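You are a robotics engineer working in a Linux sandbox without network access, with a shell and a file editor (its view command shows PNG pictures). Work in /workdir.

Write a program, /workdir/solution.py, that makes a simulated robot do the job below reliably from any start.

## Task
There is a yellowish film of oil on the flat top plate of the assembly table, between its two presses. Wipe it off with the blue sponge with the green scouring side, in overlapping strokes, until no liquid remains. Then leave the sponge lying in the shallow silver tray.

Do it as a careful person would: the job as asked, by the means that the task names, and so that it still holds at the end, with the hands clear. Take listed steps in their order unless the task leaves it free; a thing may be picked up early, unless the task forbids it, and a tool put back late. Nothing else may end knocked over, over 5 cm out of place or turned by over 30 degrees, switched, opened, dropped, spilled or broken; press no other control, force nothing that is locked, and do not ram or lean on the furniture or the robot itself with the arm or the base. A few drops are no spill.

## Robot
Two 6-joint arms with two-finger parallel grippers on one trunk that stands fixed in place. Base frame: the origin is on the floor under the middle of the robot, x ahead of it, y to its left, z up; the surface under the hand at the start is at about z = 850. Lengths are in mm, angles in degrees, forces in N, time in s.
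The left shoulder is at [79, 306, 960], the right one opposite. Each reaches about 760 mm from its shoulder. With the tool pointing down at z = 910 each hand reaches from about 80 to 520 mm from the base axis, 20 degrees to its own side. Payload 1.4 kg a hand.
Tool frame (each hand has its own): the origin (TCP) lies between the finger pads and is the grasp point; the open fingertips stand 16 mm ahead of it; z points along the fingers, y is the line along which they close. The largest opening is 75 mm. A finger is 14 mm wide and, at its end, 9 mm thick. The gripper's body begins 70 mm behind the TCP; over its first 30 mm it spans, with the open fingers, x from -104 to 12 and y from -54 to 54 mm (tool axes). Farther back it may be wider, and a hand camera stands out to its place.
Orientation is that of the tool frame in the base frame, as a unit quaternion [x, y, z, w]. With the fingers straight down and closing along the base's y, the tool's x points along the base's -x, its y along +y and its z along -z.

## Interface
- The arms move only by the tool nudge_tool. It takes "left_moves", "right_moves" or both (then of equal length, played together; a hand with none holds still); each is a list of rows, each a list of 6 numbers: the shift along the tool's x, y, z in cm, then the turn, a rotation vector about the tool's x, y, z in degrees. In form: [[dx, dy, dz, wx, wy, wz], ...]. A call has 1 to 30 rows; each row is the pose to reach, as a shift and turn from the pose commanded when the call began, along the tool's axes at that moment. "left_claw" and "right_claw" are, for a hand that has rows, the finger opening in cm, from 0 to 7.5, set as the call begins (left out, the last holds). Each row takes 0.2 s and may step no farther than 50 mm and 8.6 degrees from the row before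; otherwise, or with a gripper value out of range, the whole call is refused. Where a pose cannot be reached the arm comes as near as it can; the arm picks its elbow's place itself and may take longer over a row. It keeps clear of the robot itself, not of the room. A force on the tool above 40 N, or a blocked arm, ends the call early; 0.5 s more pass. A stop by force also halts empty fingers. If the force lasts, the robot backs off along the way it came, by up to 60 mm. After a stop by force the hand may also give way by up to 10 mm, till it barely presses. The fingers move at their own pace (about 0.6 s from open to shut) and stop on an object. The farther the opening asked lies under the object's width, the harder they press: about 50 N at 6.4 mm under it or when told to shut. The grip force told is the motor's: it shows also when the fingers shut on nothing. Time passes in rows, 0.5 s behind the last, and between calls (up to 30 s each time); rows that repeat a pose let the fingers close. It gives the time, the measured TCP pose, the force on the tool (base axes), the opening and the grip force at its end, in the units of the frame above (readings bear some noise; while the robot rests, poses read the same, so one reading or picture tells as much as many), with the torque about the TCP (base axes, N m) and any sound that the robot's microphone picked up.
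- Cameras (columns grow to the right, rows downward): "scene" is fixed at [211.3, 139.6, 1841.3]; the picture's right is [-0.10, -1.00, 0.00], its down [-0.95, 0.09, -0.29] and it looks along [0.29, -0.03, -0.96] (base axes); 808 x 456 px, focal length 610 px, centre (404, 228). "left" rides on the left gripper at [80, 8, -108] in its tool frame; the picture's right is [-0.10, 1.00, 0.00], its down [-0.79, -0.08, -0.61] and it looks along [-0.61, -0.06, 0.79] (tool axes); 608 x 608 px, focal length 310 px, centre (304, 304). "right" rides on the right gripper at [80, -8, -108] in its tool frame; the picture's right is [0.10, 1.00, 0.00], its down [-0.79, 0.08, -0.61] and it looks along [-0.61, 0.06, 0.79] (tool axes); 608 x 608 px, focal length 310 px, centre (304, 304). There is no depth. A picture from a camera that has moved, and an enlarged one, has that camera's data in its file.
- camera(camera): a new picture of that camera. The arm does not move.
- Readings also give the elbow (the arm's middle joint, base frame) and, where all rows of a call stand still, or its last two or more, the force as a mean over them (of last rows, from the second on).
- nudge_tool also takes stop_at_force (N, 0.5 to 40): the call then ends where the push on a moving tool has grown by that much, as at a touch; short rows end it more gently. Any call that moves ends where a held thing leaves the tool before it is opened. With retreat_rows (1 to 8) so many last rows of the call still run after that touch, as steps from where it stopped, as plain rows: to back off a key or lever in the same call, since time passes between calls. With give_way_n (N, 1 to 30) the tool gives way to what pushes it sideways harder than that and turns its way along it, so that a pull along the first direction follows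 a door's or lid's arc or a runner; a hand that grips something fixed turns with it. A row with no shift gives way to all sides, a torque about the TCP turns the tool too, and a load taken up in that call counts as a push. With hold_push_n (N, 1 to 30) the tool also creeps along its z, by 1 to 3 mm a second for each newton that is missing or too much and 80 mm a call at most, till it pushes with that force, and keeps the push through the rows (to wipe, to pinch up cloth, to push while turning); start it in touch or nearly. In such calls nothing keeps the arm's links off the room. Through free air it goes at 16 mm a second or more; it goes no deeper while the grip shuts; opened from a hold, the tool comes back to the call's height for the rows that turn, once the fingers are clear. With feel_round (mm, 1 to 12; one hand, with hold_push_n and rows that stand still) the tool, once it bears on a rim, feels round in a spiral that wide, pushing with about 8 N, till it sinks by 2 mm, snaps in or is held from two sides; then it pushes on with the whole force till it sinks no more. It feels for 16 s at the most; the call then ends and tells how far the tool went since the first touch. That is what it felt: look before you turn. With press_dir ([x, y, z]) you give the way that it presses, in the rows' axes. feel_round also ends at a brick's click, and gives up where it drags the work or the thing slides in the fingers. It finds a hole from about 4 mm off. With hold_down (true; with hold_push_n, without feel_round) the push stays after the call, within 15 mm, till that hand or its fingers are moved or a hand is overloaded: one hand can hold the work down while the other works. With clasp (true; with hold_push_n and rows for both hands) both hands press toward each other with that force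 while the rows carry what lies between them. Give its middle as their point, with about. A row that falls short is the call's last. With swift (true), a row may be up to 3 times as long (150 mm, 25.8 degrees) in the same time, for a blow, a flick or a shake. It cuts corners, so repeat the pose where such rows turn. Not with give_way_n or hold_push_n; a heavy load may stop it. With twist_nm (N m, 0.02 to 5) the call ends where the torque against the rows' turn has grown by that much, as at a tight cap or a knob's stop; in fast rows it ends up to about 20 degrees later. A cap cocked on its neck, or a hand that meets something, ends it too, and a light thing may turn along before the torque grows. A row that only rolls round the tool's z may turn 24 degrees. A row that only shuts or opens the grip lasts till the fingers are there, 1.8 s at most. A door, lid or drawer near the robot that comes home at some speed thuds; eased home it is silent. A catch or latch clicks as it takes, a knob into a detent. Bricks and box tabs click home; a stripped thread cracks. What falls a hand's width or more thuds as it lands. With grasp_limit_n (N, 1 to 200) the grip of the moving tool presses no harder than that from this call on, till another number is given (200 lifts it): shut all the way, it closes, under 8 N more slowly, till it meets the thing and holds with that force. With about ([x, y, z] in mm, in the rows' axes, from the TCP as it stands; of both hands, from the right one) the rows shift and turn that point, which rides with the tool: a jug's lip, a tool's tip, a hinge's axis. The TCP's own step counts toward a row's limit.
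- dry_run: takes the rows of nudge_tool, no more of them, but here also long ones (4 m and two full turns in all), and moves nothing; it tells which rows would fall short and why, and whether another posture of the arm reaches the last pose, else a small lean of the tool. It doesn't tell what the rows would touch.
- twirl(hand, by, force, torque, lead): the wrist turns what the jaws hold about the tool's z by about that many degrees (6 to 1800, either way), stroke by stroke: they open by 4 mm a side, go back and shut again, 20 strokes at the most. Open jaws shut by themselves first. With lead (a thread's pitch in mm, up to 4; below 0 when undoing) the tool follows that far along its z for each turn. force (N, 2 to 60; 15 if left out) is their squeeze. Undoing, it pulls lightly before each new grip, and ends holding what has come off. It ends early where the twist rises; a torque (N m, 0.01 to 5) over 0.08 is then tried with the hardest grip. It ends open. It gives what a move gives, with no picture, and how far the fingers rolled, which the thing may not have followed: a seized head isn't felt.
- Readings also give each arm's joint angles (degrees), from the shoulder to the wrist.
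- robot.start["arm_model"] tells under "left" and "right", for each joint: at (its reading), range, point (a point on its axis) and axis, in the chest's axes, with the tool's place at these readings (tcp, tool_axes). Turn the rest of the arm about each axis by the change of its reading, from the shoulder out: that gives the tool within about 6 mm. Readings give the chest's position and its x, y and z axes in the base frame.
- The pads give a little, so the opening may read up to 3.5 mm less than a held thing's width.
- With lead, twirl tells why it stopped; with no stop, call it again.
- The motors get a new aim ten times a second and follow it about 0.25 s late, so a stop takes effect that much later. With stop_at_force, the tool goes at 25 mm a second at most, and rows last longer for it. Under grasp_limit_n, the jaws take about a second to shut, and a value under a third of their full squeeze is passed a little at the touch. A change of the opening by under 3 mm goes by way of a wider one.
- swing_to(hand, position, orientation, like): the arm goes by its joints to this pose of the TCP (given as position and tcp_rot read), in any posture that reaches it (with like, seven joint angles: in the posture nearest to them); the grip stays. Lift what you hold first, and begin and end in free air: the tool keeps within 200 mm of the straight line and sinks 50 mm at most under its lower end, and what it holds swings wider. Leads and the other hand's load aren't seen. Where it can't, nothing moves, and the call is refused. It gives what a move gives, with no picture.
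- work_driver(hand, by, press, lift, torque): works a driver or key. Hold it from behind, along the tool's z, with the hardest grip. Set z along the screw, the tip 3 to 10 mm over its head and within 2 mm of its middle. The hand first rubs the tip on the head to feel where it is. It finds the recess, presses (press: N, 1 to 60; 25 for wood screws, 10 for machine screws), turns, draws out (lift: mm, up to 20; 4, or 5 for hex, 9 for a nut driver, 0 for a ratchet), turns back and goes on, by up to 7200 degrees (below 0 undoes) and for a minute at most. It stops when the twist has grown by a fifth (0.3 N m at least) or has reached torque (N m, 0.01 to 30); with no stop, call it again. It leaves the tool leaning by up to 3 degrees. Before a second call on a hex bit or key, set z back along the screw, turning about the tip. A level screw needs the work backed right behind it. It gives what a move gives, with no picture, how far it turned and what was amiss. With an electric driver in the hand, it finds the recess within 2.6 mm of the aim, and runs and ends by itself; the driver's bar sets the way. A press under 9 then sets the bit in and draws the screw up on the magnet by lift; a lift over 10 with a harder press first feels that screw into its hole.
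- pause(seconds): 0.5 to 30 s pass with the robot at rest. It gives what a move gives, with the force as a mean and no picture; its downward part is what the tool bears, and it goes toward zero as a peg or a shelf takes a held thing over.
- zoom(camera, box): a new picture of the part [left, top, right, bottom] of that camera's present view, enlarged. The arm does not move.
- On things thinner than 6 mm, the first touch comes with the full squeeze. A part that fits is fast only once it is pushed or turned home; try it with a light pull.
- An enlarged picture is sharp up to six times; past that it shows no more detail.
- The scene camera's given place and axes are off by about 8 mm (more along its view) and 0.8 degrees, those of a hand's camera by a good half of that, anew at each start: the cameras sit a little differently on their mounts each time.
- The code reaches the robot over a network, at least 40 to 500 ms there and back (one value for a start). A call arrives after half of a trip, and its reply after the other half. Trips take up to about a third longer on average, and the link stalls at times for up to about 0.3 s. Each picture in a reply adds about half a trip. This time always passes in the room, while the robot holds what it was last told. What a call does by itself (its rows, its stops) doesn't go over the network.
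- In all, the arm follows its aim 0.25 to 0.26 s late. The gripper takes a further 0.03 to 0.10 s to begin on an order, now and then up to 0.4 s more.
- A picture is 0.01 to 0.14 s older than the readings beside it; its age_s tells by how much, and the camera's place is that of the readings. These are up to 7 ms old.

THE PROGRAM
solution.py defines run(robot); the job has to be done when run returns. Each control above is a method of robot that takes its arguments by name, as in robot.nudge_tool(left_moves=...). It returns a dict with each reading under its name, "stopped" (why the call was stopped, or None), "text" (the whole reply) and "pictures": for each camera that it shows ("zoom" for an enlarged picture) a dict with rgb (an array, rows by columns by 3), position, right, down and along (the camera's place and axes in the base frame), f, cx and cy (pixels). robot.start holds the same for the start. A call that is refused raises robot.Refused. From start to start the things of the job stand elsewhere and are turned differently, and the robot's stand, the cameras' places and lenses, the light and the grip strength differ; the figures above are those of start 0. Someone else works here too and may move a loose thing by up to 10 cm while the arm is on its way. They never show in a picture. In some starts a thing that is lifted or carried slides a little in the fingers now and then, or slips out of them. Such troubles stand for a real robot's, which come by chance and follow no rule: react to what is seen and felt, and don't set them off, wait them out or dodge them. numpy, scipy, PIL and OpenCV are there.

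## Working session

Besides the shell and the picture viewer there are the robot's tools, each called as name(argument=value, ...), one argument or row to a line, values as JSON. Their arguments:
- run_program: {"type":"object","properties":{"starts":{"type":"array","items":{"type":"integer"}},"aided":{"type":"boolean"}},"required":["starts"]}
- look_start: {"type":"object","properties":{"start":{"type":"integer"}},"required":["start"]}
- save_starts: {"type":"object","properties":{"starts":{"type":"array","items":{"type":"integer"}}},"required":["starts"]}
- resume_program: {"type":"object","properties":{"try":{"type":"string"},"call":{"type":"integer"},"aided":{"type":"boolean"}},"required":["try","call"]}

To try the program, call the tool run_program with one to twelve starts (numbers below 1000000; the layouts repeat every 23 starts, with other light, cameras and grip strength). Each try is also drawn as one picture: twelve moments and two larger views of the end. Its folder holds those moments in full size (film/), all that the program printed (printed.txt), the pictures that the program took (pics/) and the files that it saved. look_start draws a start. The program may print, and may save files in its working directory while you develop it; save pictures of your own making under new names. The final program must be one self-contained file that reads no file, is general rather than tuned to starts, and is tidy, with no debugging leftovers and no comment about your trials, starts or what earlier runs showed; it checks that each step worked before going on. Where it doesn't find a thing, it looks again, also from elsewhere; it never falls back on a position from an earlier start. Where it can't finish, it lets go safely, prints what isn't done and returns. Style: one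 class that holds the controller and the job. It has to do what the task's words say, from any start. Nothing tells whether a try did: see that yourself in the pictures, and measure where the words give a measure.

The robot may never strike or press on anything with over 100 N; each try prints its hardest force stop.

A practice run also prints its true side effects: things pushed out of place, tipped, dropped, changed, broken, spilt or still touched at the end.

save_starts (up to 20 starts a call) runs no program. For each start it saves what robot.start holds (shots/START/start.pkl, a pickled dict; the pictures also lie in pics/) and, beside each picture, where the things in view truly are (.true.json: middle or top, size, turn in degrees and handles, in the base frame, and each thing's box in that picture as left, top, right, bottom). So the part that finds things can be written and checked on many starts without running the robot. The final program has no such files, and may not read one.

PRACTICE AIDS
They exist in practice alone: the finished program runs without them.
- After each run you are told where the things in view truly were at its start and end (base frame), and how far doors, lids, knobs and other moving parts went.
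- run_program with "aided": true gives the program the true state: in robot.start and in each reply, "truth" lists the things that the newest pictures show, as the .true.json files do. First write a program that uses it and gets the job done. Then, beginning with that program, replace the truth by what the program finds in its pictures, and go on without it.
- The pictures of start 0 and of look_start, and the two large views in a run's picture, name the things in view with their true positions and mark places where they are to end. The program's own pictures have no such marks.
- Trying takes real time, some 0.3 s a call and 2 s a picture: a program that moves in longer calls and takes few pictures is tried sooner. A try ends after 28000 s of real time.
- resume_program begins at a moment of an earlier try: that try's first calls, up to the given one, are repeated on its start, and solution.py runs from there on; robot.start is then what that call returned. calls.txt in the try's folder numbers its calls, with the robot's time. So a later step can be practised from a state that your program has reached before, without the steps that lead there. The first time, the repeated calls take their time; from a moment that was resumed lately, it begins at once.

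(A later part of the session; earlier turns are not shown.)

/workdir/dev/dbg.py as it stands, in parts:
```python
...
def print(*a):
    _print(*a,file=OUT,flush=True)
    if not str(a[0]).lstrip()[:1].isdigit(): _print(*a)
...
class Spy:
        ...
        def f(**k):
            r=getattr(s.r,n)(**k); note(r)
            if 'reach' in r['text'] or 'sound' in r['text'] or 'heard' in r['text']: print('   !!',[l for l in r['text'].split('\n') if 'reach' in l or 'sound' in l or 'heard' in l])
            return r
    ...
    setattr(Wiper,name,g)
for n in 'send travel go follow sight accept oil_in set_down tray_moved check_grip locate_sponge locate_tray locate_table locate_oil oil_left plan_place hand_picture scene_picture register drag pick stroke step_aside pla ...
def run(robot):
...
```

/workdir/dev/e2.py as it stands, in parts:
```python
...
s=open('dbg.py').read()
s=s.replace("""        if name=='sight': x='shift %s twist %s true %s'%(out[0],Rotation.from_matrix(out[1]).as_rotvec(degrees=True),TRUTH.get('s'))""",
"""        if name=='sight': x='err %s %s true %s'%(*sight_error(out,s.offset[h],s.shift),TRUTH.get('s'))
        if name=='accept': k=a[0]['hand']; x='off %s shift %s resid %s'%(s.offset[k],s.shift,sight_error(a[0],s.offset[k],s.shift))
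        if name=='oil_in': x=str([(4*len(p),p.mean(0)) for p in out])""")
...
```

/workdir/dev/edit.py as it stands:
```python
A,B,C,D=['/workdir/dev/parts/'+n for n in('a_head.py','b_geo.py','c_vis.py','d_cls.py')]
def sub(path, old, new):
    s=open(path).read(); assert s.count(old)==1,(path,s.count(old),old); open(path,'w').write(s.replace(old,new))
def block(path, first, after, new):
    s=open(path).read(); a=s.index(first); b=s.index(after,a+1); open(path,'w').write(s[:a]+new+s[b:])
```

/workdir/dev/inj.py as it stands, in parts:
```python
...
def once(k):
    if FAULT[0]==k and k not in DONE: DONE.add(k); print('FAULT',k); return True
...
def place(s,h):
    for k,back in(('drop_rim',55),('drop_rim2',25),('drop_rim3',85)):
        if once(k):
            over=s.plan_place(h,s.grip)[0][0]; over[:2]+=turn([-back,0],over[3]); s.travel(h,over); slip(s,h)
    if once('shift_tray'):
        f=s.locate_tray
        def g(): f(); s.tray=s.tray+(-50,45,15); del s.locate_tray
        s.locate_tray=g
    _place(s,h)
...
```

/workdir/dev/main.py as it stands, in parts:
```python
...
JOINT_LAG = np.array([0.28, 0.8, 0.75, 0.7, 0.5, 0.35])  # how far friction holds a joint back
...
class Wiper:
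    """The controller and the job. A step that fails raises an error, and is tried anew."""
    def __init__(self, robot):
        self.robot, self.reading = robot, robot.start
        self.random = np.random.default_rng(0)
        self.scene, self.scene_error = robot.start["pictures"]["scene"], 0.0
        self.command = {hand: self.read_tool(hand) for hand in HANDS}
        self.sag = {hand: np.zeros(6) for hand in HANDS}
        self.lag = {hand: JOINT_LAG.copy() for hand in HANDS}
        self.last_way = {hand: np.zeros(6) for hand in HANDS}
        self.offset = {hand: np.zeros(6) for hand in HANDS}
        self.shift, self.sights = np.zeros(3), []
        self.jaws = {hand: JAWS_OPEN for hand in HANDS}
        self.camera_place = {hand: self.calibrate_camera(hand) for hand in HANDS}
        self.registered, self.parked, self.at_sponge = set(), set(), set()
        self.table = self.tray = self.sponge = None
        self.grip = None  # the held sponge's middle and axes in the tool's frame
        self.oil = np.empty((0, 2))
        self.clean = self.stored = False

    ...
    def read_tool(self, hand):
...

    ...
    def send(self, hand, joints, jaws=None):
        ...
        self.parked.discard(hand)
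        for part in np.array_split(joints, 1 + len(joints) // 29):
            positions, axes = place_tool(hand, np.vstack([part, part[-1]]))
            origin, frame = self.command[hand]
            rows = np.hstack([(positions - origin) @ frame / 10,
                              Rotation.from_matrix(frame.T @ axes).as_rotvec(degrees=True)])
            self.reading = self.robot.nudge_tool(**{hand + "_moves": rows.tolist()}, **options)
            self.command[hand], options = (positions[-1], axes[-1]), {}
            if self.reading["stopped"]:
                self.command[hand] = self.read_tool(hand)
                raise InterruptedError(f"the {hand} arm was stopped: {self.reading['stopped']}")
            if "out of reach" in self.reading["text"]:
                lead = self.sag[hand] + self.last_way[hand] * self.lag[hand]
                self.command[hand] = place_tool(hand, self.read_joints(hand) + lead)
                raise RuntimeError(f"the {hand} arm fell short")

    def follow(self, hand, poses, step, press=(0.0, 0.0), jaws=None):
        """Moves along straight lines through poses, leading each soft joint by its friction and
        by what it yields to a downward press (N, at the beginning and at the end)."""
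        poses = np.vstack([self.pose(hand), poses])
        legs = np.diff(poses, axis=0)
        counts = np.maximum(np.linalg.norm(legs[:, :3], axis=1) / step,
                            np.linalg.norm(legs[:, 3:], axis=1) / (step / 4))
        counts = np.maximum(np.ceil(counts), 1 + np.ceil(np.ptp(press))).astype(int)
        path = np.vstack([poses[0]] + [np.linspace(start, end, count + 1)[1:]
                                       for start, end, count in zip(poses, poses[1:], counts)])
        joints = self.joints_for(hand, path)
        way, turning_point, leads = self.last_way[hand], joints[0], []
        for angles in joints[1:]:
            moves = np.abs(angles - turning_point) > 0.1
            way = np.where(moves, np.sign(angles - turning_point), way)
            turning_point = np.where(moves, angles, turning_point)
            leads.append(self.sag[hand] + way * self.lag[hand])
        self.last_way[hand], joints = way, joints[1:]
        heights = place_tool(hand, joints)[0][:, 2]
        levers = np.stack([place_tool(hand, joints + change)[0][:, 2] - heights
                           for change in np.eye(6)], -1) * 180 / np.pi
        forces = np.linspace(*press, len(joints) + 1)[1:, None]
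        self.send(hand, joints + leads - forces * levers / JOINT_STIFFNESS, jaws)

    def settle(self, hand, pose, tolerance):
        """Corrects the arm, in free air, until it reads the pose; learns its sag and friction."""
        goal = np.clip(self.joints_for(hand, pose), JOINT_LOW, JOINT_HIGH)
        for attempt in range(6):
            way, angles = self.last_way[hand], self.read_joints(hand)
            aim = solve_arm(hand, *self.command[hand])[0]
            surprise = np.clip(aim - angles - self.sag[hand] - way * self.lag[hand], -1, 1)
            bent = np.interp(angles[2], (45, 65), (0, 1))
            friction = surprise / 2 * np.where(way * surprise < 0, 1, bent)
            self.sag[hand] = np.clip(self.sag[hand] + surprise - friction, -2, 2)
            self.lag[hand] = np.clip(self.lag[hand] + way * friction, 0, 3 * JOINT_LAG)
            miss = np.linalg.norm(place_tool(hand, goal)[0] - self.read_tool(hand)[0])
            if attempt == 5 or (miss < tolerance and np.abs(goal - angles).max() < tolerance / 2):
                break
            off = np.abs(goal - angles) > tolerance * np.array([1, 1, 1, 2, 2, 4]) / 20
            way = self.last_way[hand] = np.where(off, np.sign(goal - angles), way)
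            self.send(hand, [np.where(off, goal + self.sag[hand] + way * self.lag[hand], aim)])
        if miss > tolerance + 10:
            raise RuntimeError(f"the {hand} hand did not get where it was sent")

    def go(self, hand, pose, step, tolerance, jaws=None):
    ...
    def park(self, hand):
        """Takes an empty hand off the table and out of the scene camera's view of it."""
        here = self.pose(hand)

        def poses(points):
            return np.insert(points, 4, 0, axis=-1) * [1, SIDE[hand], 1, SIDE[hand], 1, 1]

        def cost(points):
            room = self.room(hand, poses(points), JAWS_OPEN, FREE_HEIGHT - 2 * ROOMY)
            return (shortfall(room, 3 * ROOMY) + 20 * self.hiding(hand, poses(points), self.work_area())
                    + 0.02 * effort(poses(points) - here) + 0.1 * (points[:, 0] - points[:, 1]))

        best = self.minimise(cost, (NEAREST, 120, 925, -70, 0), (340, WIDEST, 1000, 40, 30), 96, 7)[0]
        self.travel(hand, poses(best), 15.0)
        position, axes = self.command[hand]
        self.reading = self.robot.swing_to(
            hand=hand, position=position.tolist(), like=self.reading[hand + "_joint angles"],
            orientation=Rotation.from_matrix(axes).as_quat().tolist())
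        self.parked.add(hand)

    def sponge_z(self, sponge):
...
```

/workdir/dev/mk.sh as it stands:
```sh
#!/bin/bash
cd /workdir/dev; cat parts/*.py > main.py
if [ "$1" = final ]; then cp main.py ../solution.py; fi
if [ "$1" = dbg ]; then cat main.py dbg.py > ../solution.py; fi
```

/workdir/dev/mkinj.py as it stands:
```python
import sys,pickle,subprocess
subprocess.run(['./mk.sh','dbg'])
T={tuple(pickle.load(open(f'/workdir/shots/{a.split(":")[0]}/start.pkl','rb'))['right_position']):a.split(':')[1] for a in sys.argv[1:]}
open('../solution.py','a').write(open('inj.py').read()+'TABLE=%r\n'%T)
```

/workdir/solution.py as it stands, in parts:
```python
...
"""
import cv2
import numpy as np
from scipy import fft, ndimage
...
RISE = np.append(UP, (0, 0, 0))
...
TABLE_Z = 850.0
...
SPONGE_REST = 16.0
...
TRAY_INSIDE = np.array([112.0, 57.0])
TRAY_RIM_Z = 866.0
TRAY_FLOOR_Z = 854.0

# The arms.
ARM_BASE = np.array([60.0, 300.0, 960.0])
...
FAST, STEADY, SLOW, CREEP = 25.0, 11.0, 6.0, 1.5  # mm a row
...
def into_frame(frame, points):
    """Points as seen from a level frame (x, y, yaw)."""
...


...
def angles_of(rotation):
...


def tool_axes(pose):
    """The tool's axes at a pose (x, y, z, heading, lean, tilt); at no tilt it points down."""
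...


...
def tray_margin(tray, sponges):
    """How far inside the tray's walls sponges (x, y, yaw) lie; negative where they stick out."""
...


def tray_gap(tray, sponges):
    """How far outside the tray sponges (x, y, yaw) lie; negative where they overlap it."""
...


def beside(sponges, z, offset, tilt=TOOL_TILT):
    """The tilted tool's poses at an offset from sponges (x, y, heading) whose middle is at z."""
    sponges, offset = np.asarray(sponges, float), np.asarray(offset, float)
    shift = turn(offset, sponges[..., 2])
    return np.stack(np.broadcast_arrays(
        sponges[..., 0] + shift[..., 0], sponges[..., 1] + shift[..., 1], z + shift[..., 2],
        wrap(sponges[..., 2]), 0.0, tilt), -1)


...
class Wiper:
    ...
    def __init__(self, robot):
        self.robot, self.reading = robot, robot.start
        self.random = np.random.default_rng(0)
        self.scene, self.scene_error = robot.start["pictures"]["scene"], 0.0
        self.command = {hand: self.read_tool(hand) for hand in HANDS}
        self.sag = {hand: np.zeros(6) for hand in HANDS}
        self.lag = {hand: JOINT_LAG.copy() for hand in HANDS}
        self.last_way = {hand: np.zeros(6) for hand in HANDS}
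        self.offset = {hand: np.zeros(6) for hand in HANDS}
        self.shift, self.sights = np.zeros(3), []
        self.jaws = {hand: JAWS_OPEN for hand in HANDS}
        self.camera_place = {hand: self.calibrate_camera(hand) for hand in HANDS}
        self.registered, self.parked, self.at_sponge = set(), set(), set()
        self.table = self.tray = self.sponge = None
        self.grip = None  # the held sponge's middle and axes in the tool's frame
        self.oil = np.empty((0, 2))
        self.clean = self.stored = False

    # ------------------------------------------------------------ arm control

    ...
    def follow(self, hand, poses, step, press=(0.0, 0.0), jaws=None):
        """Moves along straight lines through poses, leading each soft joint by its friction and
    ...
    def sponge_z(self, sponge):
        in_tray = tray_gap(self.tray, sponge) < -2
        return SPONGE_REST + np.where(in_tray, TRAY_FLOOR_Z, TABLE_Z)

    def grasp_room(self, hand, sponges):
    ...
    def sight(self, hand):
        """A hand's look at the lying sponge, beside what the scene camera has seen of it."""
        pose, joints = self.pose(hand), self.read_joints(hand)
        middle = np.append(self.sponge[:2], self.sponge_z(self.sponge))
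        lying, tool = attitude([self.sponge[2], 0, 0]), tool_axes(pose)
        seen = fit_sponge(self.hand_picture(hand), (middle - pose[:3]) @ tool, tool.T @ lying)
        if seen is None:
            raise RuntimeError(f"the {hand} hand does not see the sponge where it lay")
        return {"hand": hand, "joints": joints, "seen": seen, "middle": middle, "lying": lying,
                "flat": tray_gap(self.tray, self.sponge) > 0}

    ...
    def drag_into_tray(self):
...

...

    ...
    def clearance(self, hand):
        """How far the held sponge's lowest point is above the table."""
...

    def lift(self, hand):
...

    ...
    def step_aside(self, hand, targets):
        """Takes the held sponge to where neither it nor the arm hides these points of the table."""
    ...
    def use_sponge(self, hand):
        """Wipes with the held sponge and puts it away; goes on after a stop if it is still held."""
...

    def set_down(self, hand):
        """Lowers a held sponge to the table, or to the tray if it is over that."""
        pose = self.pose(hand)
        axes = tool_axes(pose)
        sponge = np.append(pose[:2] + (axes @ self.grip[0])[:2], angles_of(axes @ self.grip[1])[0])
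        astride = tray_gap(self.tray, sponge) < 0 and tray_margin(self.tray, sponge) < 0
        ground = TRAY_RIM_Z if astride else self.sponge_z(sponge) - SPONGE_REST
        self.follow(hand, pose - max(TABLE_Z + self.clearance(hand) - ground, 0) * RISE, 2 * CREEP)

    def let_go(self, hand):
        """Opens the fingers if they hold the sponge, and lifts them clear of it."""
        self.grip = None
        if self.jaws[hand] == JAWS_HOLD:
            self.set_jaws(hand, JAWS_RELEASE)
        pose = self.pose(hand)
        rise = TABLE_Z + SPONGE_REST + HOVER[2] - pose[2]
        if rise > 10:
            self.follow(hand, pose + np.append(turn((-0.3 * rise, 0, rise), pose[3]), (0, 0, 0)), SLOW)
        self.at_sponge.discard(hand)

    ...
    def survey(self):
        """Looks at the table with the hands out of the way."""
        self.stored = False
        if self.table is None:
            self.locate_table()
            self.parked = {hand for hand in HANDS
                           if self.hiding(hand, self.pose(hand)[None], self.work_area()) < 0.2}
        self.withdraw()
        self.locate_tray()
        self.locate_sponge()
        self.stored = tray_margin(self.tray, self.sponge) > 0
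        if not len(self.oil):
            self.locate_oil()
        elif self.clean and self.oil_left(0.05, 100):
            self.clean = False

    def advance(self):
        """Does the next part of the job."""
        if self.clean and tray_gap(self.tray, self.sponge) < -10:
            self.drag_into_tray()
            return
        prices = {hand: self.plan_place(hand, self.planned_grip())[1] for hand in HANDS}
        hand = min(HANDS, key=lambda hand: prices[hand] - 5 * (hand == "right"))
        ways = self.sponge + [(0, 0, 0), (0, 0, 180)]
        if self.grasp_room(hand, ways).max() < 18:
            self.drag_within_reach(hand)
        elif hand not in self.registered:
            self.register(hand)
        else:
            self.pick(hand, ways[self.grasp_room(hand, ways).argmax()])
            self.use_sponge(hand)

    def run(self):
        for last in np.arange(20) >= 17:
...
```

```bash
cd /workdir/dev; python3 - <<'E'
from edit import *
sub(A,'''import cv2
''','''from contextlib import suppress

import cv2
''')
sub(A,'''TRAY_FLOOR_Z = 854.0
''','''TRAY_FLOOR_Z = 854.0
LEANING_Z = 860.0  # the mean height of the underside of a sponge that leans on the rim
''')
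sub(B,'''def beside(sponges''','''def astride(tray, sponges):
    """Whether sponges (x, y, yaw) lie across the tray's rim."""
    return (tray_gap(tray, sponges) < -2) & (tray_margin(tray, sponges) < -6)


def beside(sponges''')
sub(D,'''        in_tray = tray_gap(self.tray, sponge) < -2
        return SPONGE_REST + np.where(in_tray, TRAY_FLOOR_Z, TABLE_Z)
''','''        cases = [tray_gap(self.tray, sponge) >= -2, astride(self.tray, sponge)]
        return SPONGE_REST + np.select(cases, [TABLE_Z, LEANING_Z], TRAY_FLOOR_Z)
''')
sub(D,'''"flat": tray_gap(self.tray, self.sponge) > 0}''','''"flat": max(tray_gap(self.tray, self.sponge), tray_margin(self.tray, self.sponge)) > 0}''')
sub(D,'''        self.clean = self.stored = False
''','''        self.clean = self.stored = False
        self.slides_left = 2
''')
block(D,'''    def set_down(''','''    def let_go(''','''    def held_place(self, hand):
        """The held sponge's place (x, y, heading)."""
        pose = self.pose(hand)
        axes = tool_axes(pose)
        return np.append(pose[:2] + (axes @ self.grip[0])[:2], angles_of(axes @ self.grip[1])[0])

    def set_down(self, hand):
        """Lowers a held sponge into the tray if it is right over that, else to the table."""
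        if astride(self.tray, self.held_place(hand)):
            with suppress(RuntimeError):
                self.step_aside(hand, self.tray[None, :2])
        ground = self.sponge_z(self.held_place(hand)) - SPONGE_REST
        drop = max(TABLE_Z + self.clearance(hand) - ground, 0)
        self.follow(hand, self.pose(hand) - drop * RISE, 2 * CREEP)

''')
sub(D,'''        self.stored = tray_margin(self.tray, self.sponge) > 0
''','''        self.stored = tray_margin(self.tray, self.sponge) > 2
''')
sub(D,'''        if self.clean and tray_gap(self.tray, self.sponge) < -10:
            self.drag_into_tray()
''','''        mostly_in = (np.abs(into_frame(self.tray, self.sponge[:2])) < TRAY_INSIDE - 15).all()
        if self.clean and mostly_in and self.slides_left:
            self.slides_left -= 1
            self.drag_into_tray()
''')
sub(D,'''            self.use_sponge(hand)

''','''            if astride(self.tray, self.sponge):
                self.lift(hand)  # to be set down on the table and gripped anew, square
            else:
                self.use_sponge(hand)

''')
E
sed -i "s/(('drop_rim',55),('drop_rim2',25),('drop_rim3',85))/(('drop_rim',55),('drop_rim2',25),('drop_rim3',85),('drop_rim4',65),('drop_rim5',110))/" inj.py
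python3 mkinj.py 8:drop_rim3 2:drop_rim4 19:drop_rim3 13:drop_rim3 22:drop_rim4 1:drop_rim5 15:drop_rim 21:drop_rim2; tail -1 ../solution.py
```

```text
TABLE={(389.5, -223.4, 885.9): 'drop_rim3', (397.6, -302.8, 884.5): 'drop_rim4', (484.4, -188.6, 880.5): 'drop_rim3', (486.9, -189.4, 881.8): 'drop_rim3', (306.8, -301.5, 884.7): 'drop_rim4', (485.0, -193.2, 880.4): 'drop_rim5', (388.7, -221.6, 885.4): 'drop_rim', (389.6, -223.6, 885.7): 'drop_rim2'}
```

run_program(
  starts=[8,2,19,13,22,1,15,21],
  aided=true,
)

```text
start 8: the program ran to its end; ended at 333 s after 134 calls; force stops 0; side effects: none; picture: runs/028_start8/film.png
truly, at the start (base frame, mm): sponge middle [457.0, 3.0, 866.0]; weighing tray top [726.0, -138.0, 854.0], turned -64.0 degrees; weighing tray middle [726.0, -138.0, 858.0], turned -64.0 degrees; right press ram middle [728.0, -386.0, 948.0], slid to 0.0 (shut 0.0, open 50.0)
truly, at the end (base frame, mm): sponge middle [711.0, -111.0, 870.0]; weighing tray top [726.0, -138.0, 854.0], turned -64.0 degrees
truly, parts that move: right press ram slides from 0 (shut) to 50 (open) mm: 0 at the start, 0 to 0 on the way, 0 at the end; left press ram slides from 0 (shut) to 50 (open) mm: 0 at the start, 0 to 0 on the way, 0 at the end
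FAULT drop_rim3
Checking the grip: injected slip.
Trying anew: the sponge is not between the fingers.
The oil is wiped off.
The sponge lies in the tray.

start 2: the program ran to its end; ended at 322 s after 131 calls; force stops 0; side effects: none; picture: runs/028_start2/film.png
truly, at the start (base frame, mm): sponge middle [502.0, -33.0, 866.0]; weighing tray top [768.0, -217.0, 854.0], turned 97.0 degrees; weighing tray middle [768.0, -217.0, 858.0], turned 97.0 degrees; right press ram middle [778.0, -436.0, 948.0], slid to 0.0 (shut 0.0, open 50.0)
truly, at the end (base frame, mm): sponge middle [768.0, -233.0, 870.0]; weighing tray top [768.0, -217.0, 854.0], turned 97.0 degrees
truly, parts that move: right press ram slides from 0 (shut) to 50 (open) mm: 0 at the start, 0 to 0 on the way, 0 at the end; left press ram slides from 0 (shut) to 50 (open) mm: 0 at the start, 0 to 0 on the way, 0 at the end
FAULT drop_rim4
Checking the grip: injected slip.
Trying anew: the sponge is not between the fingers.
The oil is wiped off.
The sponge lies in the tray.

start 19: the program ran to its end; ended at 364 s after 133 calls; force stops 0; side effects: none; picture: runs/028_start19/film.png
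truly, at the start (base frame, mm): sponge middle [457.0, 100.0, 866.0]; weighing tray top [654.0, -48.0, 854.0], turned -47.0 degrees; weighing tray middle [654.0, -48.0, 858.0], turned -47.0 degrees; right press ram middle [778.0, -286.0, 948.0], slid to 0.0 (shut 0.0, open 50.0)
truly, at the end (base frame, mm): sponge middle [621.0, -9.0, 870.0]; weighing tray top [656.0, -44.0, 854.0], turned -49.0 degrees
truly, parts that move: right press ram slides from 0 (shut) to 50 (open) mm: 0 at the start, 0 to 0 on the way, 0 at the end; left press ram slides from 0 (shut) to 50 (open) mm: 0 at the start, 0 to 0 on the way, 0 at the end
FAULT drop_rim3
Checking the grip: injected slip.
Trying anew: the sponge is not between the fingers.
The oil is wiped off.
The sponge lies in the tray.

start 13: the program ran to its end; ended at 326 s after 114 calls; force stops 1, the hardest at 47 N; side effects: none; picture: runs/028_start13/film.png
truly, at the start (base frame, mm): sponge middle [341.0, 118.0, 866.0]; weighing tray top [675.0, -93.0, 854.0], turned -122.0 degrees; weighing tray middle [675.0, -93.0, 858.0], turned -122.0 degrees; right press ram middle [728.0, -286.0, 948.0], slid to 0.0 (shut 0.0, open 50.0)
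truly, at the end (base frame, mm): sponge middle [674.0, -132.0, 870.0]; weighing tray top [675.0, -93.0, 854.0], turned -122.0 degrees
truly, parts that move: right press ram slides from 0 (shut) to 50 (open) mm: 0 at the start, 0 to 0 on the way, 0 at the end; left press ram slides from 0 (shut) to 50 (open) mm: 0 at the start, 0 to 0 on the way, 0 at the end
FAULT drop_rim3
Checking the grip: injected slip.
Trying anew: the sponge is not between the fingers.
Trying anew: the right arm was stopped: stopped in row 18 (right hand): the force on the tool passed its limit at 47 N (the readings are from after the stop); the commanded pose is now the measured one.
The oil is wiped off.
The sponge lies in the tray.

start 22: the program ran to its end; ended at 518 s after 170 calls; force stops 0; side effects: none; picture: runs/028_start22/film.png
truly, at the start (base frame, mm): sponge middle [494.0, 132.0, 866.0]; weighing tray top [707.0, 74.0, 854.0], turned -103.0 degrees
truly, at the end (base frame, mm): sponge middle [696.0, 28.0, 870.0]; weighing tray top [706.0, 74.0, 854.0], turned -103.0 degrees
truly, parts that move: left press ram slides from 0 (shut) to 50 (open) mm: 0 at the start, 0 to 0 on the way, 0 at the end; right press ram slides from 0 (shut) to 50 (open) mm: 0 at the start, 0 to 0 on the way, 0 at the end
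FAULT drop_rim4
Checking the grip: injected slip.
Trying anew: the sponge is not between the fingers.
The oil is wiped off.
The sponge lies in the tray.

start 1: the program ran to its end; ended at 351 s after 125 calls; force stops 0; side effects: none; picture: runs/028_start1/film.png
truly, at the start (base frame, mm): sponge middle [454.0, 110.0, 866.0]; weighing tray top [658.0, -46.0, 854.0], turned -131.0 degrees; weighing tray middle [658.0, -46.0, 858.0], turned -131.0 degrees; right press ram middle [728.0, -286.0, 948.0], slid to 0.0 (shut 0.0, open 50.0); left press ram middle [745.0, 180.0, 950.0], slid to 0.0 (shut 0.0, open 50.0)
truly, at the end (base frame, mm): sponge middle [639.0, -67.0, 870.0]; weighing tray top [658.0, -46.0, 854.0], turned -131.0 degrees; left press ram middle [745.0, 180.0, 950.0], slid to 0.0 (shut 0.0, open 50.0); left closing rod middle [598.0, -617.0, 981.0], turned to -0.0 degrees (shut 0.0, open 80.0)
truly, parts that move: right press ram slides from 0 (shut) to 50 (open) mm: 0 at the start, 0 to 0 on the way, 0 at the end; left press ram slides from 0 (shut) to 50 (open) mm: 0 at the start, 0 to 0 on the way, 0 at the end; left closing rod turns from 0 (shut) to 80 (open) degrees: -0 at the start, -0 to -0 on the way, -0 at the end
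FAULT drop_rim5
Checking the grip: injected slip.
Trying anew: the sponge is not between the fingers.
The oil is wiped off.
The sponge lies in the tray.

start 15: the program ran to its end; ended at 318 s after 115 calls; force stops 0; side effects: none; picture: runs/028_start15/film.png
truly, at the start (base frame, mm): sponge middle [536.0, 57.0, 866.0]; weighing tray top [696.0, 27.0, 854.0], turned -105.0 degrees; weighing tray middle [696.0, 27.0, 858.0], turned -105.0 degrees; right press ram middle [778.0, -336.0, 948.0], slid to 0.0 (shut 0.0, open 50.0)
truly, at the end (base frame, mm): sponge middle [678.0, -25.0, 870.0]; weighing tray top [696.0, 27.0, 854.0], turned -105.0 degrees
truly, parts that move: right press ram slides from 0 (shut) to 50 (open) mm: 0 at the start, 0 to 0 on the way, 0 at the end; left press ram slides from 0 (shut) to 50 (open) mm: 0 at the start, 0 to 0 on the way, 0 at the end
FAULT drop_rim
Checking the grip: injected slip.
Trying anew: the sponge is not between the fingers.
The oil is wiped off.
The sponge lies in the tray.

start 21: the program ran to its end; ended at 238 s after 90 calls; force stops 0; side effects: none; picture: runs/028_start21/film.png
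truly, at the start (base frame, mm): sponge middle [465.0, 70.0, 866.0]; weighing tray top [759.0, -167.0, 854.0], turned -59.0 degrees; weighing tray middle [759.0, -167.0, 858.0], turned -59.0 degrees; right press ram middle [778.0, -336.0, 948.0], slid to 0.0 (shut 0.0, open 50.0)
truly, at the end (base frame, mm): sponge middle [730.0, -116.0, 870.0]; weighing tray top [759.0, -167.0, 854.0], turned -59.0 degrees
truly, parts that move: right press ram slides from 0 (shut) to 50 (open) mm: 0 at the start, 0 to 0 on the way, 0 at the end; left press ram slides from 0 (shut) to 50 (open) mm: 0 at the start, 0 to 0 on the way, 0 at the end
FAULT drop_rim2
Checking the grip: injected slip.
Trying anew: the sponge is not between the fingers.
The oil is wiped off.
The sponge lies in the tray.
```

```bash
cd /workdir/dev; cut -c1-230 ../runs/028_start13/dbg.txt | sed -n '/FAULT/,$p' | head -90; grep -n -i 'stopped' ../runs/028_start13/calls.txt | cut -c1-300
```

```text
FAULT drop_rim3
193.8 plan_place r [ 659.9 -125.2  882.2   51.    -8.2   42.9] price 2.3
215.8   send r cmd [  6.5  35.2  79.1  27.5  65.5 -37.8] read [  7.   36.3  78.6  28.3  65.2 -38. ] ik [  7.   36.3  78.5  28.4  65.2 -38. ]
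215.8  follow r err [-2.3  2.2 -7.9  0.3  0.6 -0.9] press  F [5.9, 0.2, -0.9] true [ 605.  -165.   907.    54.9  927. ]
216.8  send r cmd [  6.2  34.5  79.1  27.5  65.5 -37.8] read [  6.7  35.7  78.7  28.4  65.1 -38. ] ik [  6.7  35.7  78.6  28.4  65.1 -38. ]
216.8 travel r want [ 598.3 -193.7  916.1   51.    -8.2   42.9] err [-1.9 -0.4 -3.2 -0.   0.4 -0.5] room -8
218.6 send r cmd [  6.2  34.5  79.1  27.5  65.5 -37.8] read [  7.2  35.1  79.   30.6  64.3 -37.8] ik [  7.2  35.1  79.1  30.4  64.4 -37.6]
220.2  send r cmd [  6.7  33.   75.2  34.3  64.8 -37.4] read [  7.2  35.1  77.6  32.5  63.6 -38.6] ik [  7.2  35.1  77.6  32.6  63.6 -38.7]
220.2 follow r err [ -1.1   1.4 -14.4   1.2   0.3  -0.1] press  F [-5.0, 0.9, -11.8] true [ 599.  -165.   880.    54.1  906. ]
226.1 send r cmd [  6.7  33.   75.2  34.3  64.8 -37.4] read [  7.   35.   76.   32.7  63.8 -38.1] ik [  7.   35.1  75.8  33.   63.7 -38.2]
Checking the grip: injected slip.
Trying anew: the sponge is not between the fingers.
228.3  send r cmd [  6.7  33.   75.2  34.3  64.8 -37.4] read [  7.1  35.   76.   33.8  62.6 -40. ] ik [  7.   35.   76.1  33.8  62.6 -40.1]
228.3 let_go r 
Trying anew: the right arm was stopped: stopped in row 18 (right hand): the force on the tool passed its limit at 47 N (the readings are from after the stop); the commanded pose is now the measured one.
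256.2    send r cmd [-34.4 -29.5 125.8  69.   74.  -40.8] read [-29.8 -34.2 124.   74.8  77.  -32.2] ik [-29.7 -34.2 123.9  74.9  77.1 -32.1]
256.2   follow r err [-17.4  21.3  13.4  -4.4   1.   -1.9] press  F [1.6, 0.7, 1.4] true [ 619.  -149.   877.    63.2  899. ]
257.2   send r cmd [-35.4 -28.5 126.8  68.   73.  -41.8] read [-31.2 -33.4 125.3  74.5  75.8 -33.7] ik [-31.2 -33.4 125.3  74.5  75.9 -33.7]
258.2   send r cmd [-35.9 -27.5 126.8  67.   73.  -42.6] read [-32.5 -32.5 125.4  73.7  75.5 -34.9] ik [-32.4 -32.4 125.3  73.7  75.6 -34.8]
259.3   send r cmd [-36.4 -26.5 126.8  66.1  73.  -43.1] read [-33.3 -31.5 125.6  72.7  75.3 -36.1] ik [-33.3 -31.5 125.6  72.8  75.3 -36.1]
260.4   send r cmd [-36.4 -26.  126.8  65.6  73.  -43.6] read [-33.4 -31.  125.6  72.3  75.3 -36.5] ik [-33.3 -31.  125.6  72.3  75.4 -36.4]
261.4   send r cmd [-36.4 -25.7 126.8  65.1  73.  -43.6] read [-33.4 -30.7 125.6  71.9  75.3 -36.6] ik [-33.4 -30.6 125.6  71.8  75.3 -36.5]
261.4  travel r want [ 214.4 -380.   981.1   10.     0.    20.9] err [-11.3   9.2  -1.3  -3.5   2.4  -2.4] room 65
262.3 park r 
262.3 locate_tray   [ 682.  -102.2   56. ] true [ 675.  -93. -122.]
262.3 locate_sponge   [ 626.  -154.6   66. ] true [ 619.  -149.   877.    63.2  899. ] margin -13.7 truemargin -14.6
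262.3  oil_in   [] view 1.00
262.3 oil_left   False
283.1    send r cmd [ 17.4  37.5  78.   21.4 101.5  14.5] read [ 17.7  36.8  78.6  22.1 102.   14.6] ik [ 17.7  36.8  78.5  22.1 102.1  14.6]
283.1   follow r err [ 15.3 -18.3 -27.    0.7  -1.   -0.7] press  F [-6.2, -1.5, 0.7] true [ 619.  -149.   877.    63.2  899. ]
284.4   send r cmd [ 19.1  32.7  78.   25.6 104.2  16.6] read [ 18.8  33.2  78.5  24.7 103.7  16.4] ik [ 18.8  33.2  78.4  24.8 103.8  16.4]
285.5   send r cmd [ 20.1  32.7  79.7  26.4 104.2  17.6] read [ 19.9  33.1  80.1  25.6 103.8  17.5] ik [ 19.9  33.1  80.1  25.6 103.7  17.4]
286.5   send r cmd [ 20.3  32.7  78.3  26.4 104.2  17.6] read [ 20.   33.1  79.   26.1 103.9  17.5] ik [ 20.   33.1  79.   26.1 103.9  17.5]
287.5   send r cmd [ 20.5  32.7  77.8  22.4 104.2  17.6] read [ 20.3  33.1  78.3  23.1 103.9  17.5] ik [ 20.2  33.1  78.4  23.  103.9  17.5]
288.5   send r cmd [ 20.5  32.7  78.7  25.8 104.2  17.6] read [ 20.4  33.1  78.2  25.5 104.1  17.5] ik [ 20.4  33.2  78.1  25.6 104.2  17.6]
288.5  travel r want [ 588.2 -137.9  938.    -1.7    0.    44.5] err [ 1.7  0.2  2.2 -0.2 -0.1  0.4] room 33
288.5  sight r err [ 1.   3.1 -5.7] [-0.  0. -0.] true [ 619.  -149.   877.    63.2  899. ]
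288.5  accept   off [-1.  -0.1  0.3 -0.4  0.8 -2.4] shift [3.  7.8 0. ] resid (array([ 0.1,  0. , -0.6]), array([-0.,  0., -0.]))
290.9    send r cmd [ 17.5  47.5  65.3  27.5 101.6  14.7] read [ 17.6  46.2  65.8  26.7 101.6  14.7] ik [ 17.6  46.2  65.8  26.7 101.5  14.6]
290.9   follow r err [  3.1 -10.8 -19.6   1.1  -0.9  -1.7] press  F [-6.6, -1.9, 0.8] true [ 647.  -145.   870.    67.1  886. ]
292.2   send r cmd [ 19.   43.6  65.3  28.2 102.9  16.7] read [ 18.9  44.5  65.7  27.6 102.8  16.3] ik [ 18.9  44.5  65.7  27.6 102.8  16.3]
293.2   send r cmd [ 19.   43.2  65.3  28.2 102.9  16.7] read [ 18.9  44.5  65.5  28.2 102.8  16.3] ik [ 18.9  44.6  65.3  28.4 102.8  16.4]
294.2   send r cmd [ 19.   42.7  66.5  25.3 102.9  16.7] read [ 18.9  43.4  66.3  25.3 102.8  16.3] ik [ 18.9  43.5  66.3  25.3 102.6  16.3]
295.2   send r cmd [ 19.   46.5  65.7  27.2 102.9  16.7] read [ 18.9  45.5  66.3  26.5 102.8  16.3] ik [ 18.9  45.6  66.1  26.7 102.8  16.4]
296.3   send r cmd [ 19.   43.4  65.4  27.9 102.9  16.7] read [ 18.8  44.4  66.1  27.5 102.9  16.5] ik [ 18.8  44.4  66.1  27.4 102.9  16.5]
296.3  go r want [ 628.2 -139.1  918.    -1.7    0.    44.5] err [-1.2 -2.2 -4.4 -0.1 -0.4 -0.5] room 31
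297.9   send r cmd [ 19.2  46.1  68.6  23.  102.8  16.8] read [ 19.   45.6  68.2  23.  102.9  16.5] ik [ 19.   45.6  68.1  23.1 102.9  16.5]
297.9  follow r err [ 3.5  1.7 -3.9  0.2  0.   0.4] press  F [6.1, 2.4, 1.7] true [ 648.  -145.   870.    66.6  886. ]
299.5   send r cmd [ 19.2  45.   69.4  26.8 102.5  16.8] read [ 19.1  44.9  69.1  24.2 102.8  16.6] ik [ 19.1  44.9  69.   24.2 102.8  16.5]
299.5  follow r err [-3.3  0.4 -5.5  0.3 -0.4 -0.8] press (0, 3.0) F [0.1, 0.2, 0.5] true [ 644.  -145.   873.    66.9  894. ]
302.7   send r cmd [ 20.3  58.8  47.8  36.9 105.1  19.7] read [ 19.9  56.4  48.1  35.5 105.5  19.1] ik [ 19.9  56.5  48.   35.6 105.4  19. ]
302.7  follow r err [-5.5 -4.1 -8.8  0.3 -1.1 -1.9] press (3.0, 3.0) F [-9.0, -4.1, 3.1] true [ 667.  -137.   870.    61.7  887. ]
304.3   send r cmd [ 20.3  55.2  47.   33.2 105.5  19.8] read [ 20.1  56.2  47.2  33.2 105.6  19.7] ik [ 20.2  56.1  47.3  33.1 105.6  19.6]
304.3  follow r err [4.9 2.4 5.  0.  0.5 1.4] press (3.0, 0) F [6.7, 2.7, -0.7] true [ 674. -132.  870.   62.  886.]
305.9    send r cmd [ 20.7  53.2  45.6  36.6 105.8  20. ] read [ 20.5  54.2  46.2  36.2 105.6  19.8] ik [ 20.5  54.2  46.2  36.2 105.6  19.8]
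305.9   follow r err [0.1 1.2 0.2 0.2 0.2 0. ] press  F [0.7, 0.8, -2.1] true [ 674. -132.  870.   62.  886.]
305.9  let_go r 
305.9 drag   
323.5    send r cmd [-37.6 -30.5 125.5  69.1  70.7 -43.7] read [-37.3 -30.8 126.1  68.6  71.1 -43.2] ik [-37.5 -30.7 126.   68.6  71.  -43.3]
323.5   follow r err [ 0.3 -2.2 -2.4  0.1  0.5 -0.7] press  F [-0.7, 2.9, -2.1] true [ 674. -132.  870.   62.  886.]
323.5  travel r want [ 211.6 -380.   984.6    9.9    0.    25. ] err [ 0.3 -2.2 -2.4  0.1  0.5 -0.7] room 74
324.4 park r 
324.4 locate_tray   [ 683.  -101.2   56. ] true [ 675.  -93. -122.]
324.4 locate_sponge   [ 681.  -140.6   60. ] true [ 674. -132.  870.   62.  886.] margin 2.0 truemargin 2.6
324.4  oil_in   [] view 1.00
324.4 oil_left   False
The oil is wiped off.
The sponge lies in the tray.
```

View /workdir/runs/028_start13/film.png

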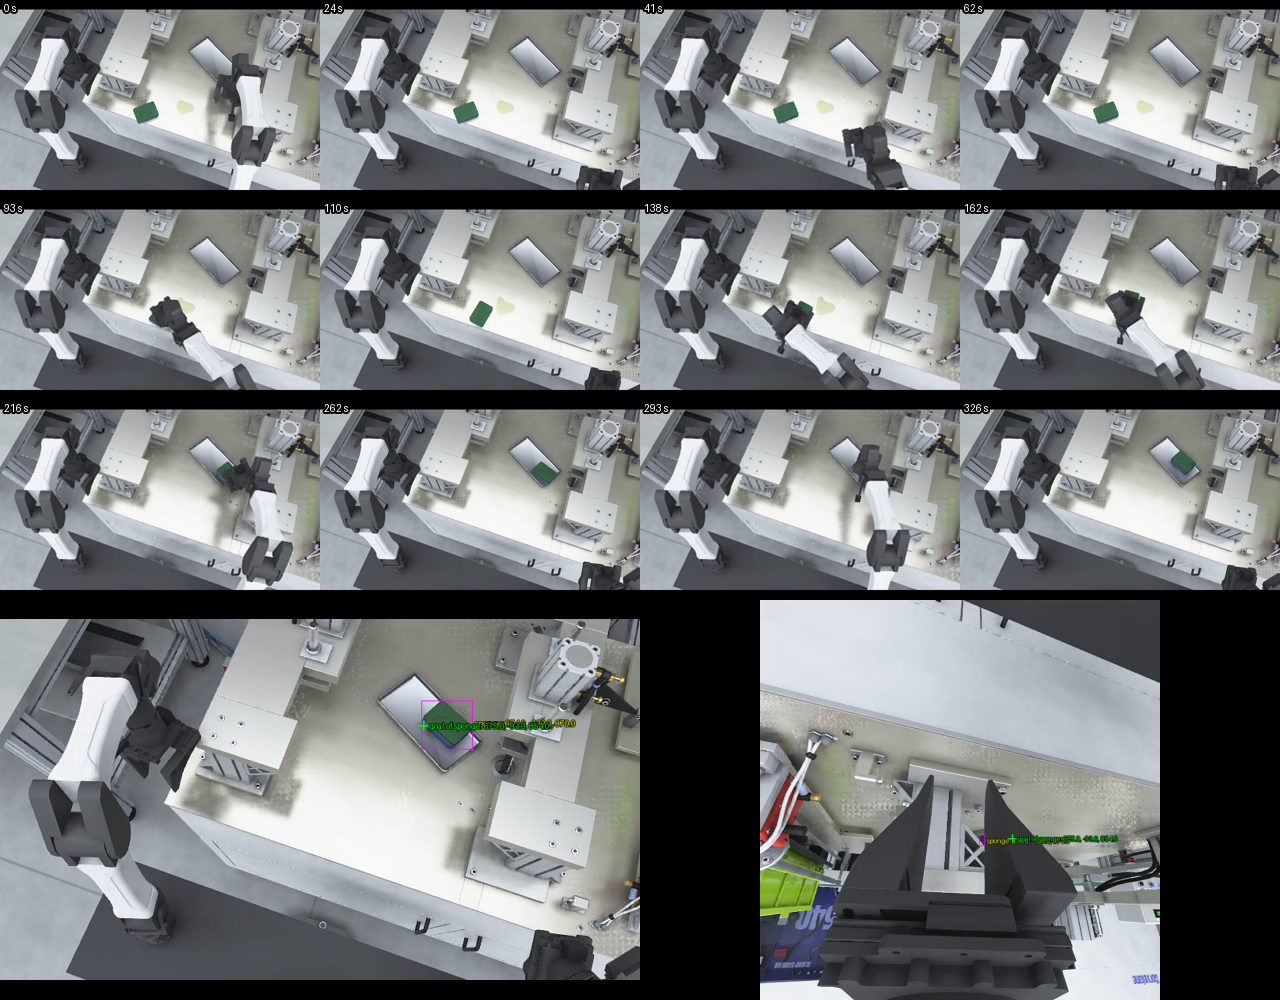

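```bash
cd /workdir/dev; python3 - <<'E'
from edit import *
block(D,'''            if self.reading["stopped"]:''','''    def follow(''','''            stop = self.reading["stopped"]
            if stop or "out of reach" in self.reading["text"]:
                self.reset(hand)
                if stop:
                    raise InterruptedError(f"the {hand} arm was stopped ({stop})")
                raise RuntimeError(f"the {hand} arm fell short")

    def anchor(self, hand):
        """Commands the last pose outright, so that small errors of the rows do not add up."""
        position, axes = self.command[hand]
        with suppress(self.robot.Refused):
            self.reading = self.robot.swing_to(
                hand=hand, position=position.tolist(), like=self.reading[hand + "_joint angles"],
                orientation=Rotation.from_matrix(axes).as_quat().tolist())

    def reset(self, hand):
        """Begins afresh from where a hindered arm is, without what the hindrance has taught."""
        self.sag[hand], self.last_way[hand] = np.zeros((2, 6))
        self.lag[hand], self.command[hand] = JOINT_LAG, self.read_tool(hand)
        self.anchor(hand)

''')
sub(D,'''        if miss > tolerance + 10:
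''','''        if miss > tolerance + 10:
            self.reset(hand)
''')
sub(D,'''        position, axes = self.command[hand]
        self.reading = self.robot.swing_to(
            hand=hand, position=position.tolist(), like=self.reading[hand + "_joint angles"],
            orientation=Rotation.from_matrix(axes).as_quat().tolist())
        self.parked.add(hand)
''','''        self.anchor(hand)
        self.parked.add(hand)
''')
sub(D,'''JOINT_LAG.copy() for''','''JOINT_LAG for''')
E
cat >> inj.py <<'E'
_send=Wiper.send
def send(s,h,j,jaws=None):
    import inspect
    callers=[f.function for f in inspect.stack()[1:7]]
    for k,where in(('stop_stroke','stroke'),('stop_place','place')):
        if where in callers and len(j)>14 and 'travel' not in callers[:3] + ['']*(where=='place') and once(k) or (k=='stop_place' and where in callers and len(j)>12 and once(k)):
            _send(s,h,j[:len(j)//2],jaws); s.reset(h); print('  after reset',s.reading['stopped'],s.reading[h+'_opening']); raise InterruptedError('injected stop')
    _send(s,h,j,jaws)
Wiper.send=send
E
sed -i "s/let_go'.split()/let_go anchor'.split()/" dbg.py
python3 mkinj.py 13:drop_rim3 7:stop_stroke 11:stop_place 14:stop_place
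```

```text
(no output)
```

run_program(
  starts=[13,7,11,14],
  aided=true,
)

```text
start 13: the program ran to its end; ended at 504 s after 186 calls; force stops 0; side effects: none; picture: runs/029_start13/film.png
truly, at the start (base frame, mm): sponge middle [341.0, 118.0, 866.0]; weighing tray top [675.0, -93.0, 854.0], turned -122.0 degrees; weighing tray middle [675.0, -93.0, 858.0], turned -122.0 degrees; right press ram middle [728.0, -286.0, 948.0], slid to 0.0 (shut 0.0, open 50.0)
truly, at the end (base frame, mm): sponge middle [671.0, -102.0, 870.0]; weighing tray top [675.0, -93.0, 854.0], turned -122.0 degrees; left closing rod middle [598.0, -617.0, 981.0], turned to -0.0 degrees (shut 0.0, open 80.0)
truly, parts that move: right press ram slides from 0 (shut) to 50 (open) mm: 0 at the start, 0 to 0 on the way, 0 at the end; left press ram slides from 0 (shut) to 50 (open) mm: 0 at the start, 0 to 0 on the way, 0 at the end; left closing rod turns from 0 (shut) to 80 (open) degrees: -0 at the start, -0 to -0 on the way, -0 at the end
FAULT drop_rim3
Checking the grip: injected slip.
Trying anew: the sponge is not between the fingers.
Trying anew: there is no free way for the right hand.
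Trying anew: there is no free way for the right hand.
Trying anew: there is no free way for the right hand.
The oil is wiped off.
The sponge lies in the tray.

start 7: the program ran to its end; ended at 192 s after 79 calls; force stops 0; side effects: none; picture: runs/029_start7/film.png
truly, at the start (base frame, mm): sponge middle [437.0, 88.0, 866.0]; weighing tray top [651.0, -141.0, 854.0], turned -86.0 degrees; weighing tray middle [651.0, -141.0, 858.0], turned -86.0 degrees
truly, at the end (base frame, mm): sponge middle [652.0, -91.0, 870.0]; weighing tray top [654.0, -139.0, 854.0], turned -87.0 degrees
truly, parts that move: left press ram slides from 0 (shut) to 50 (open) mm: 0 at the start, 0 to 0 on the way, 0 at the end; right press ram slides from 0 (shut) to 50 (open) mm: 0 at the start, 0 to 0 on the way, 0 at the end
FAULT stop_stroke
  after reset None 55.7
Checking the grip: injected stop.
The oil is wiped off.
The sponge lies in the tray.

start 11: the program ran to its end; ended at 243 s after 92 calls; force stops 0; side effects: none; picture: runs/029_start11/film.png
truly, at the start (base frame, mm): sponge middle [588.0, 31.0, 866.0]; weighing tray top [759.0, -186.0, 855.0], turned -109.0 degrees
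truly, at the end (base frame, mm): sponge middle [753.0, -197.0, 871.0]; weighing tray top [759.0, -186.0, 855.0], turned -109.0 degrees
truly, parts that move: left press ram slides from 0 (shut) to 50 (open) mm: 0 at the start, 0 to 0 on the way, 0 at the end; right press ram slides from 0 (shut) to 50 (open) mm: 0 at the start, 0 to 0 on the way, 0 at the end
FAULT stop_place
  after reset None 58.2
Checking the grip: injected stop.
The oil is wiped off.
The sponge lies in the tray.

start 14: the program ran to its end; ended at 251 s after 101 calls; force stops 0; side effects: none; picture: runs/029_start14/film.png
truly, at the start (base frame, mm): sponge middle [513.0, 140.0, 866.0]; weighing tray top [721.0, 137.0, 854.0], turned 9.0 degrees; weighing tray middle [721.0, 137.0, 858.0], turned 9.0 degrees
truly, at the end (base frame, mm): sponge middle [686.0, 131.0, 870.0]; weighing tray top [721.0, 137.0, 854.0], turned 9.0 degrees
truly, parts that move: left press ram slides from 0 (shut) to 50 (open) mm: 0 at the start, 0 to 0 on the way, 0 at the end; right press ram slides from 0 (shut) to 50 (open) mm: 0 at the start, 0 to 0 on the way, 0 at the end
FAULT stop_place
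  after reset None 58.0
Checking the grip: injected stop.
The oil is wiped off.
The sponge lies in the tray.
```

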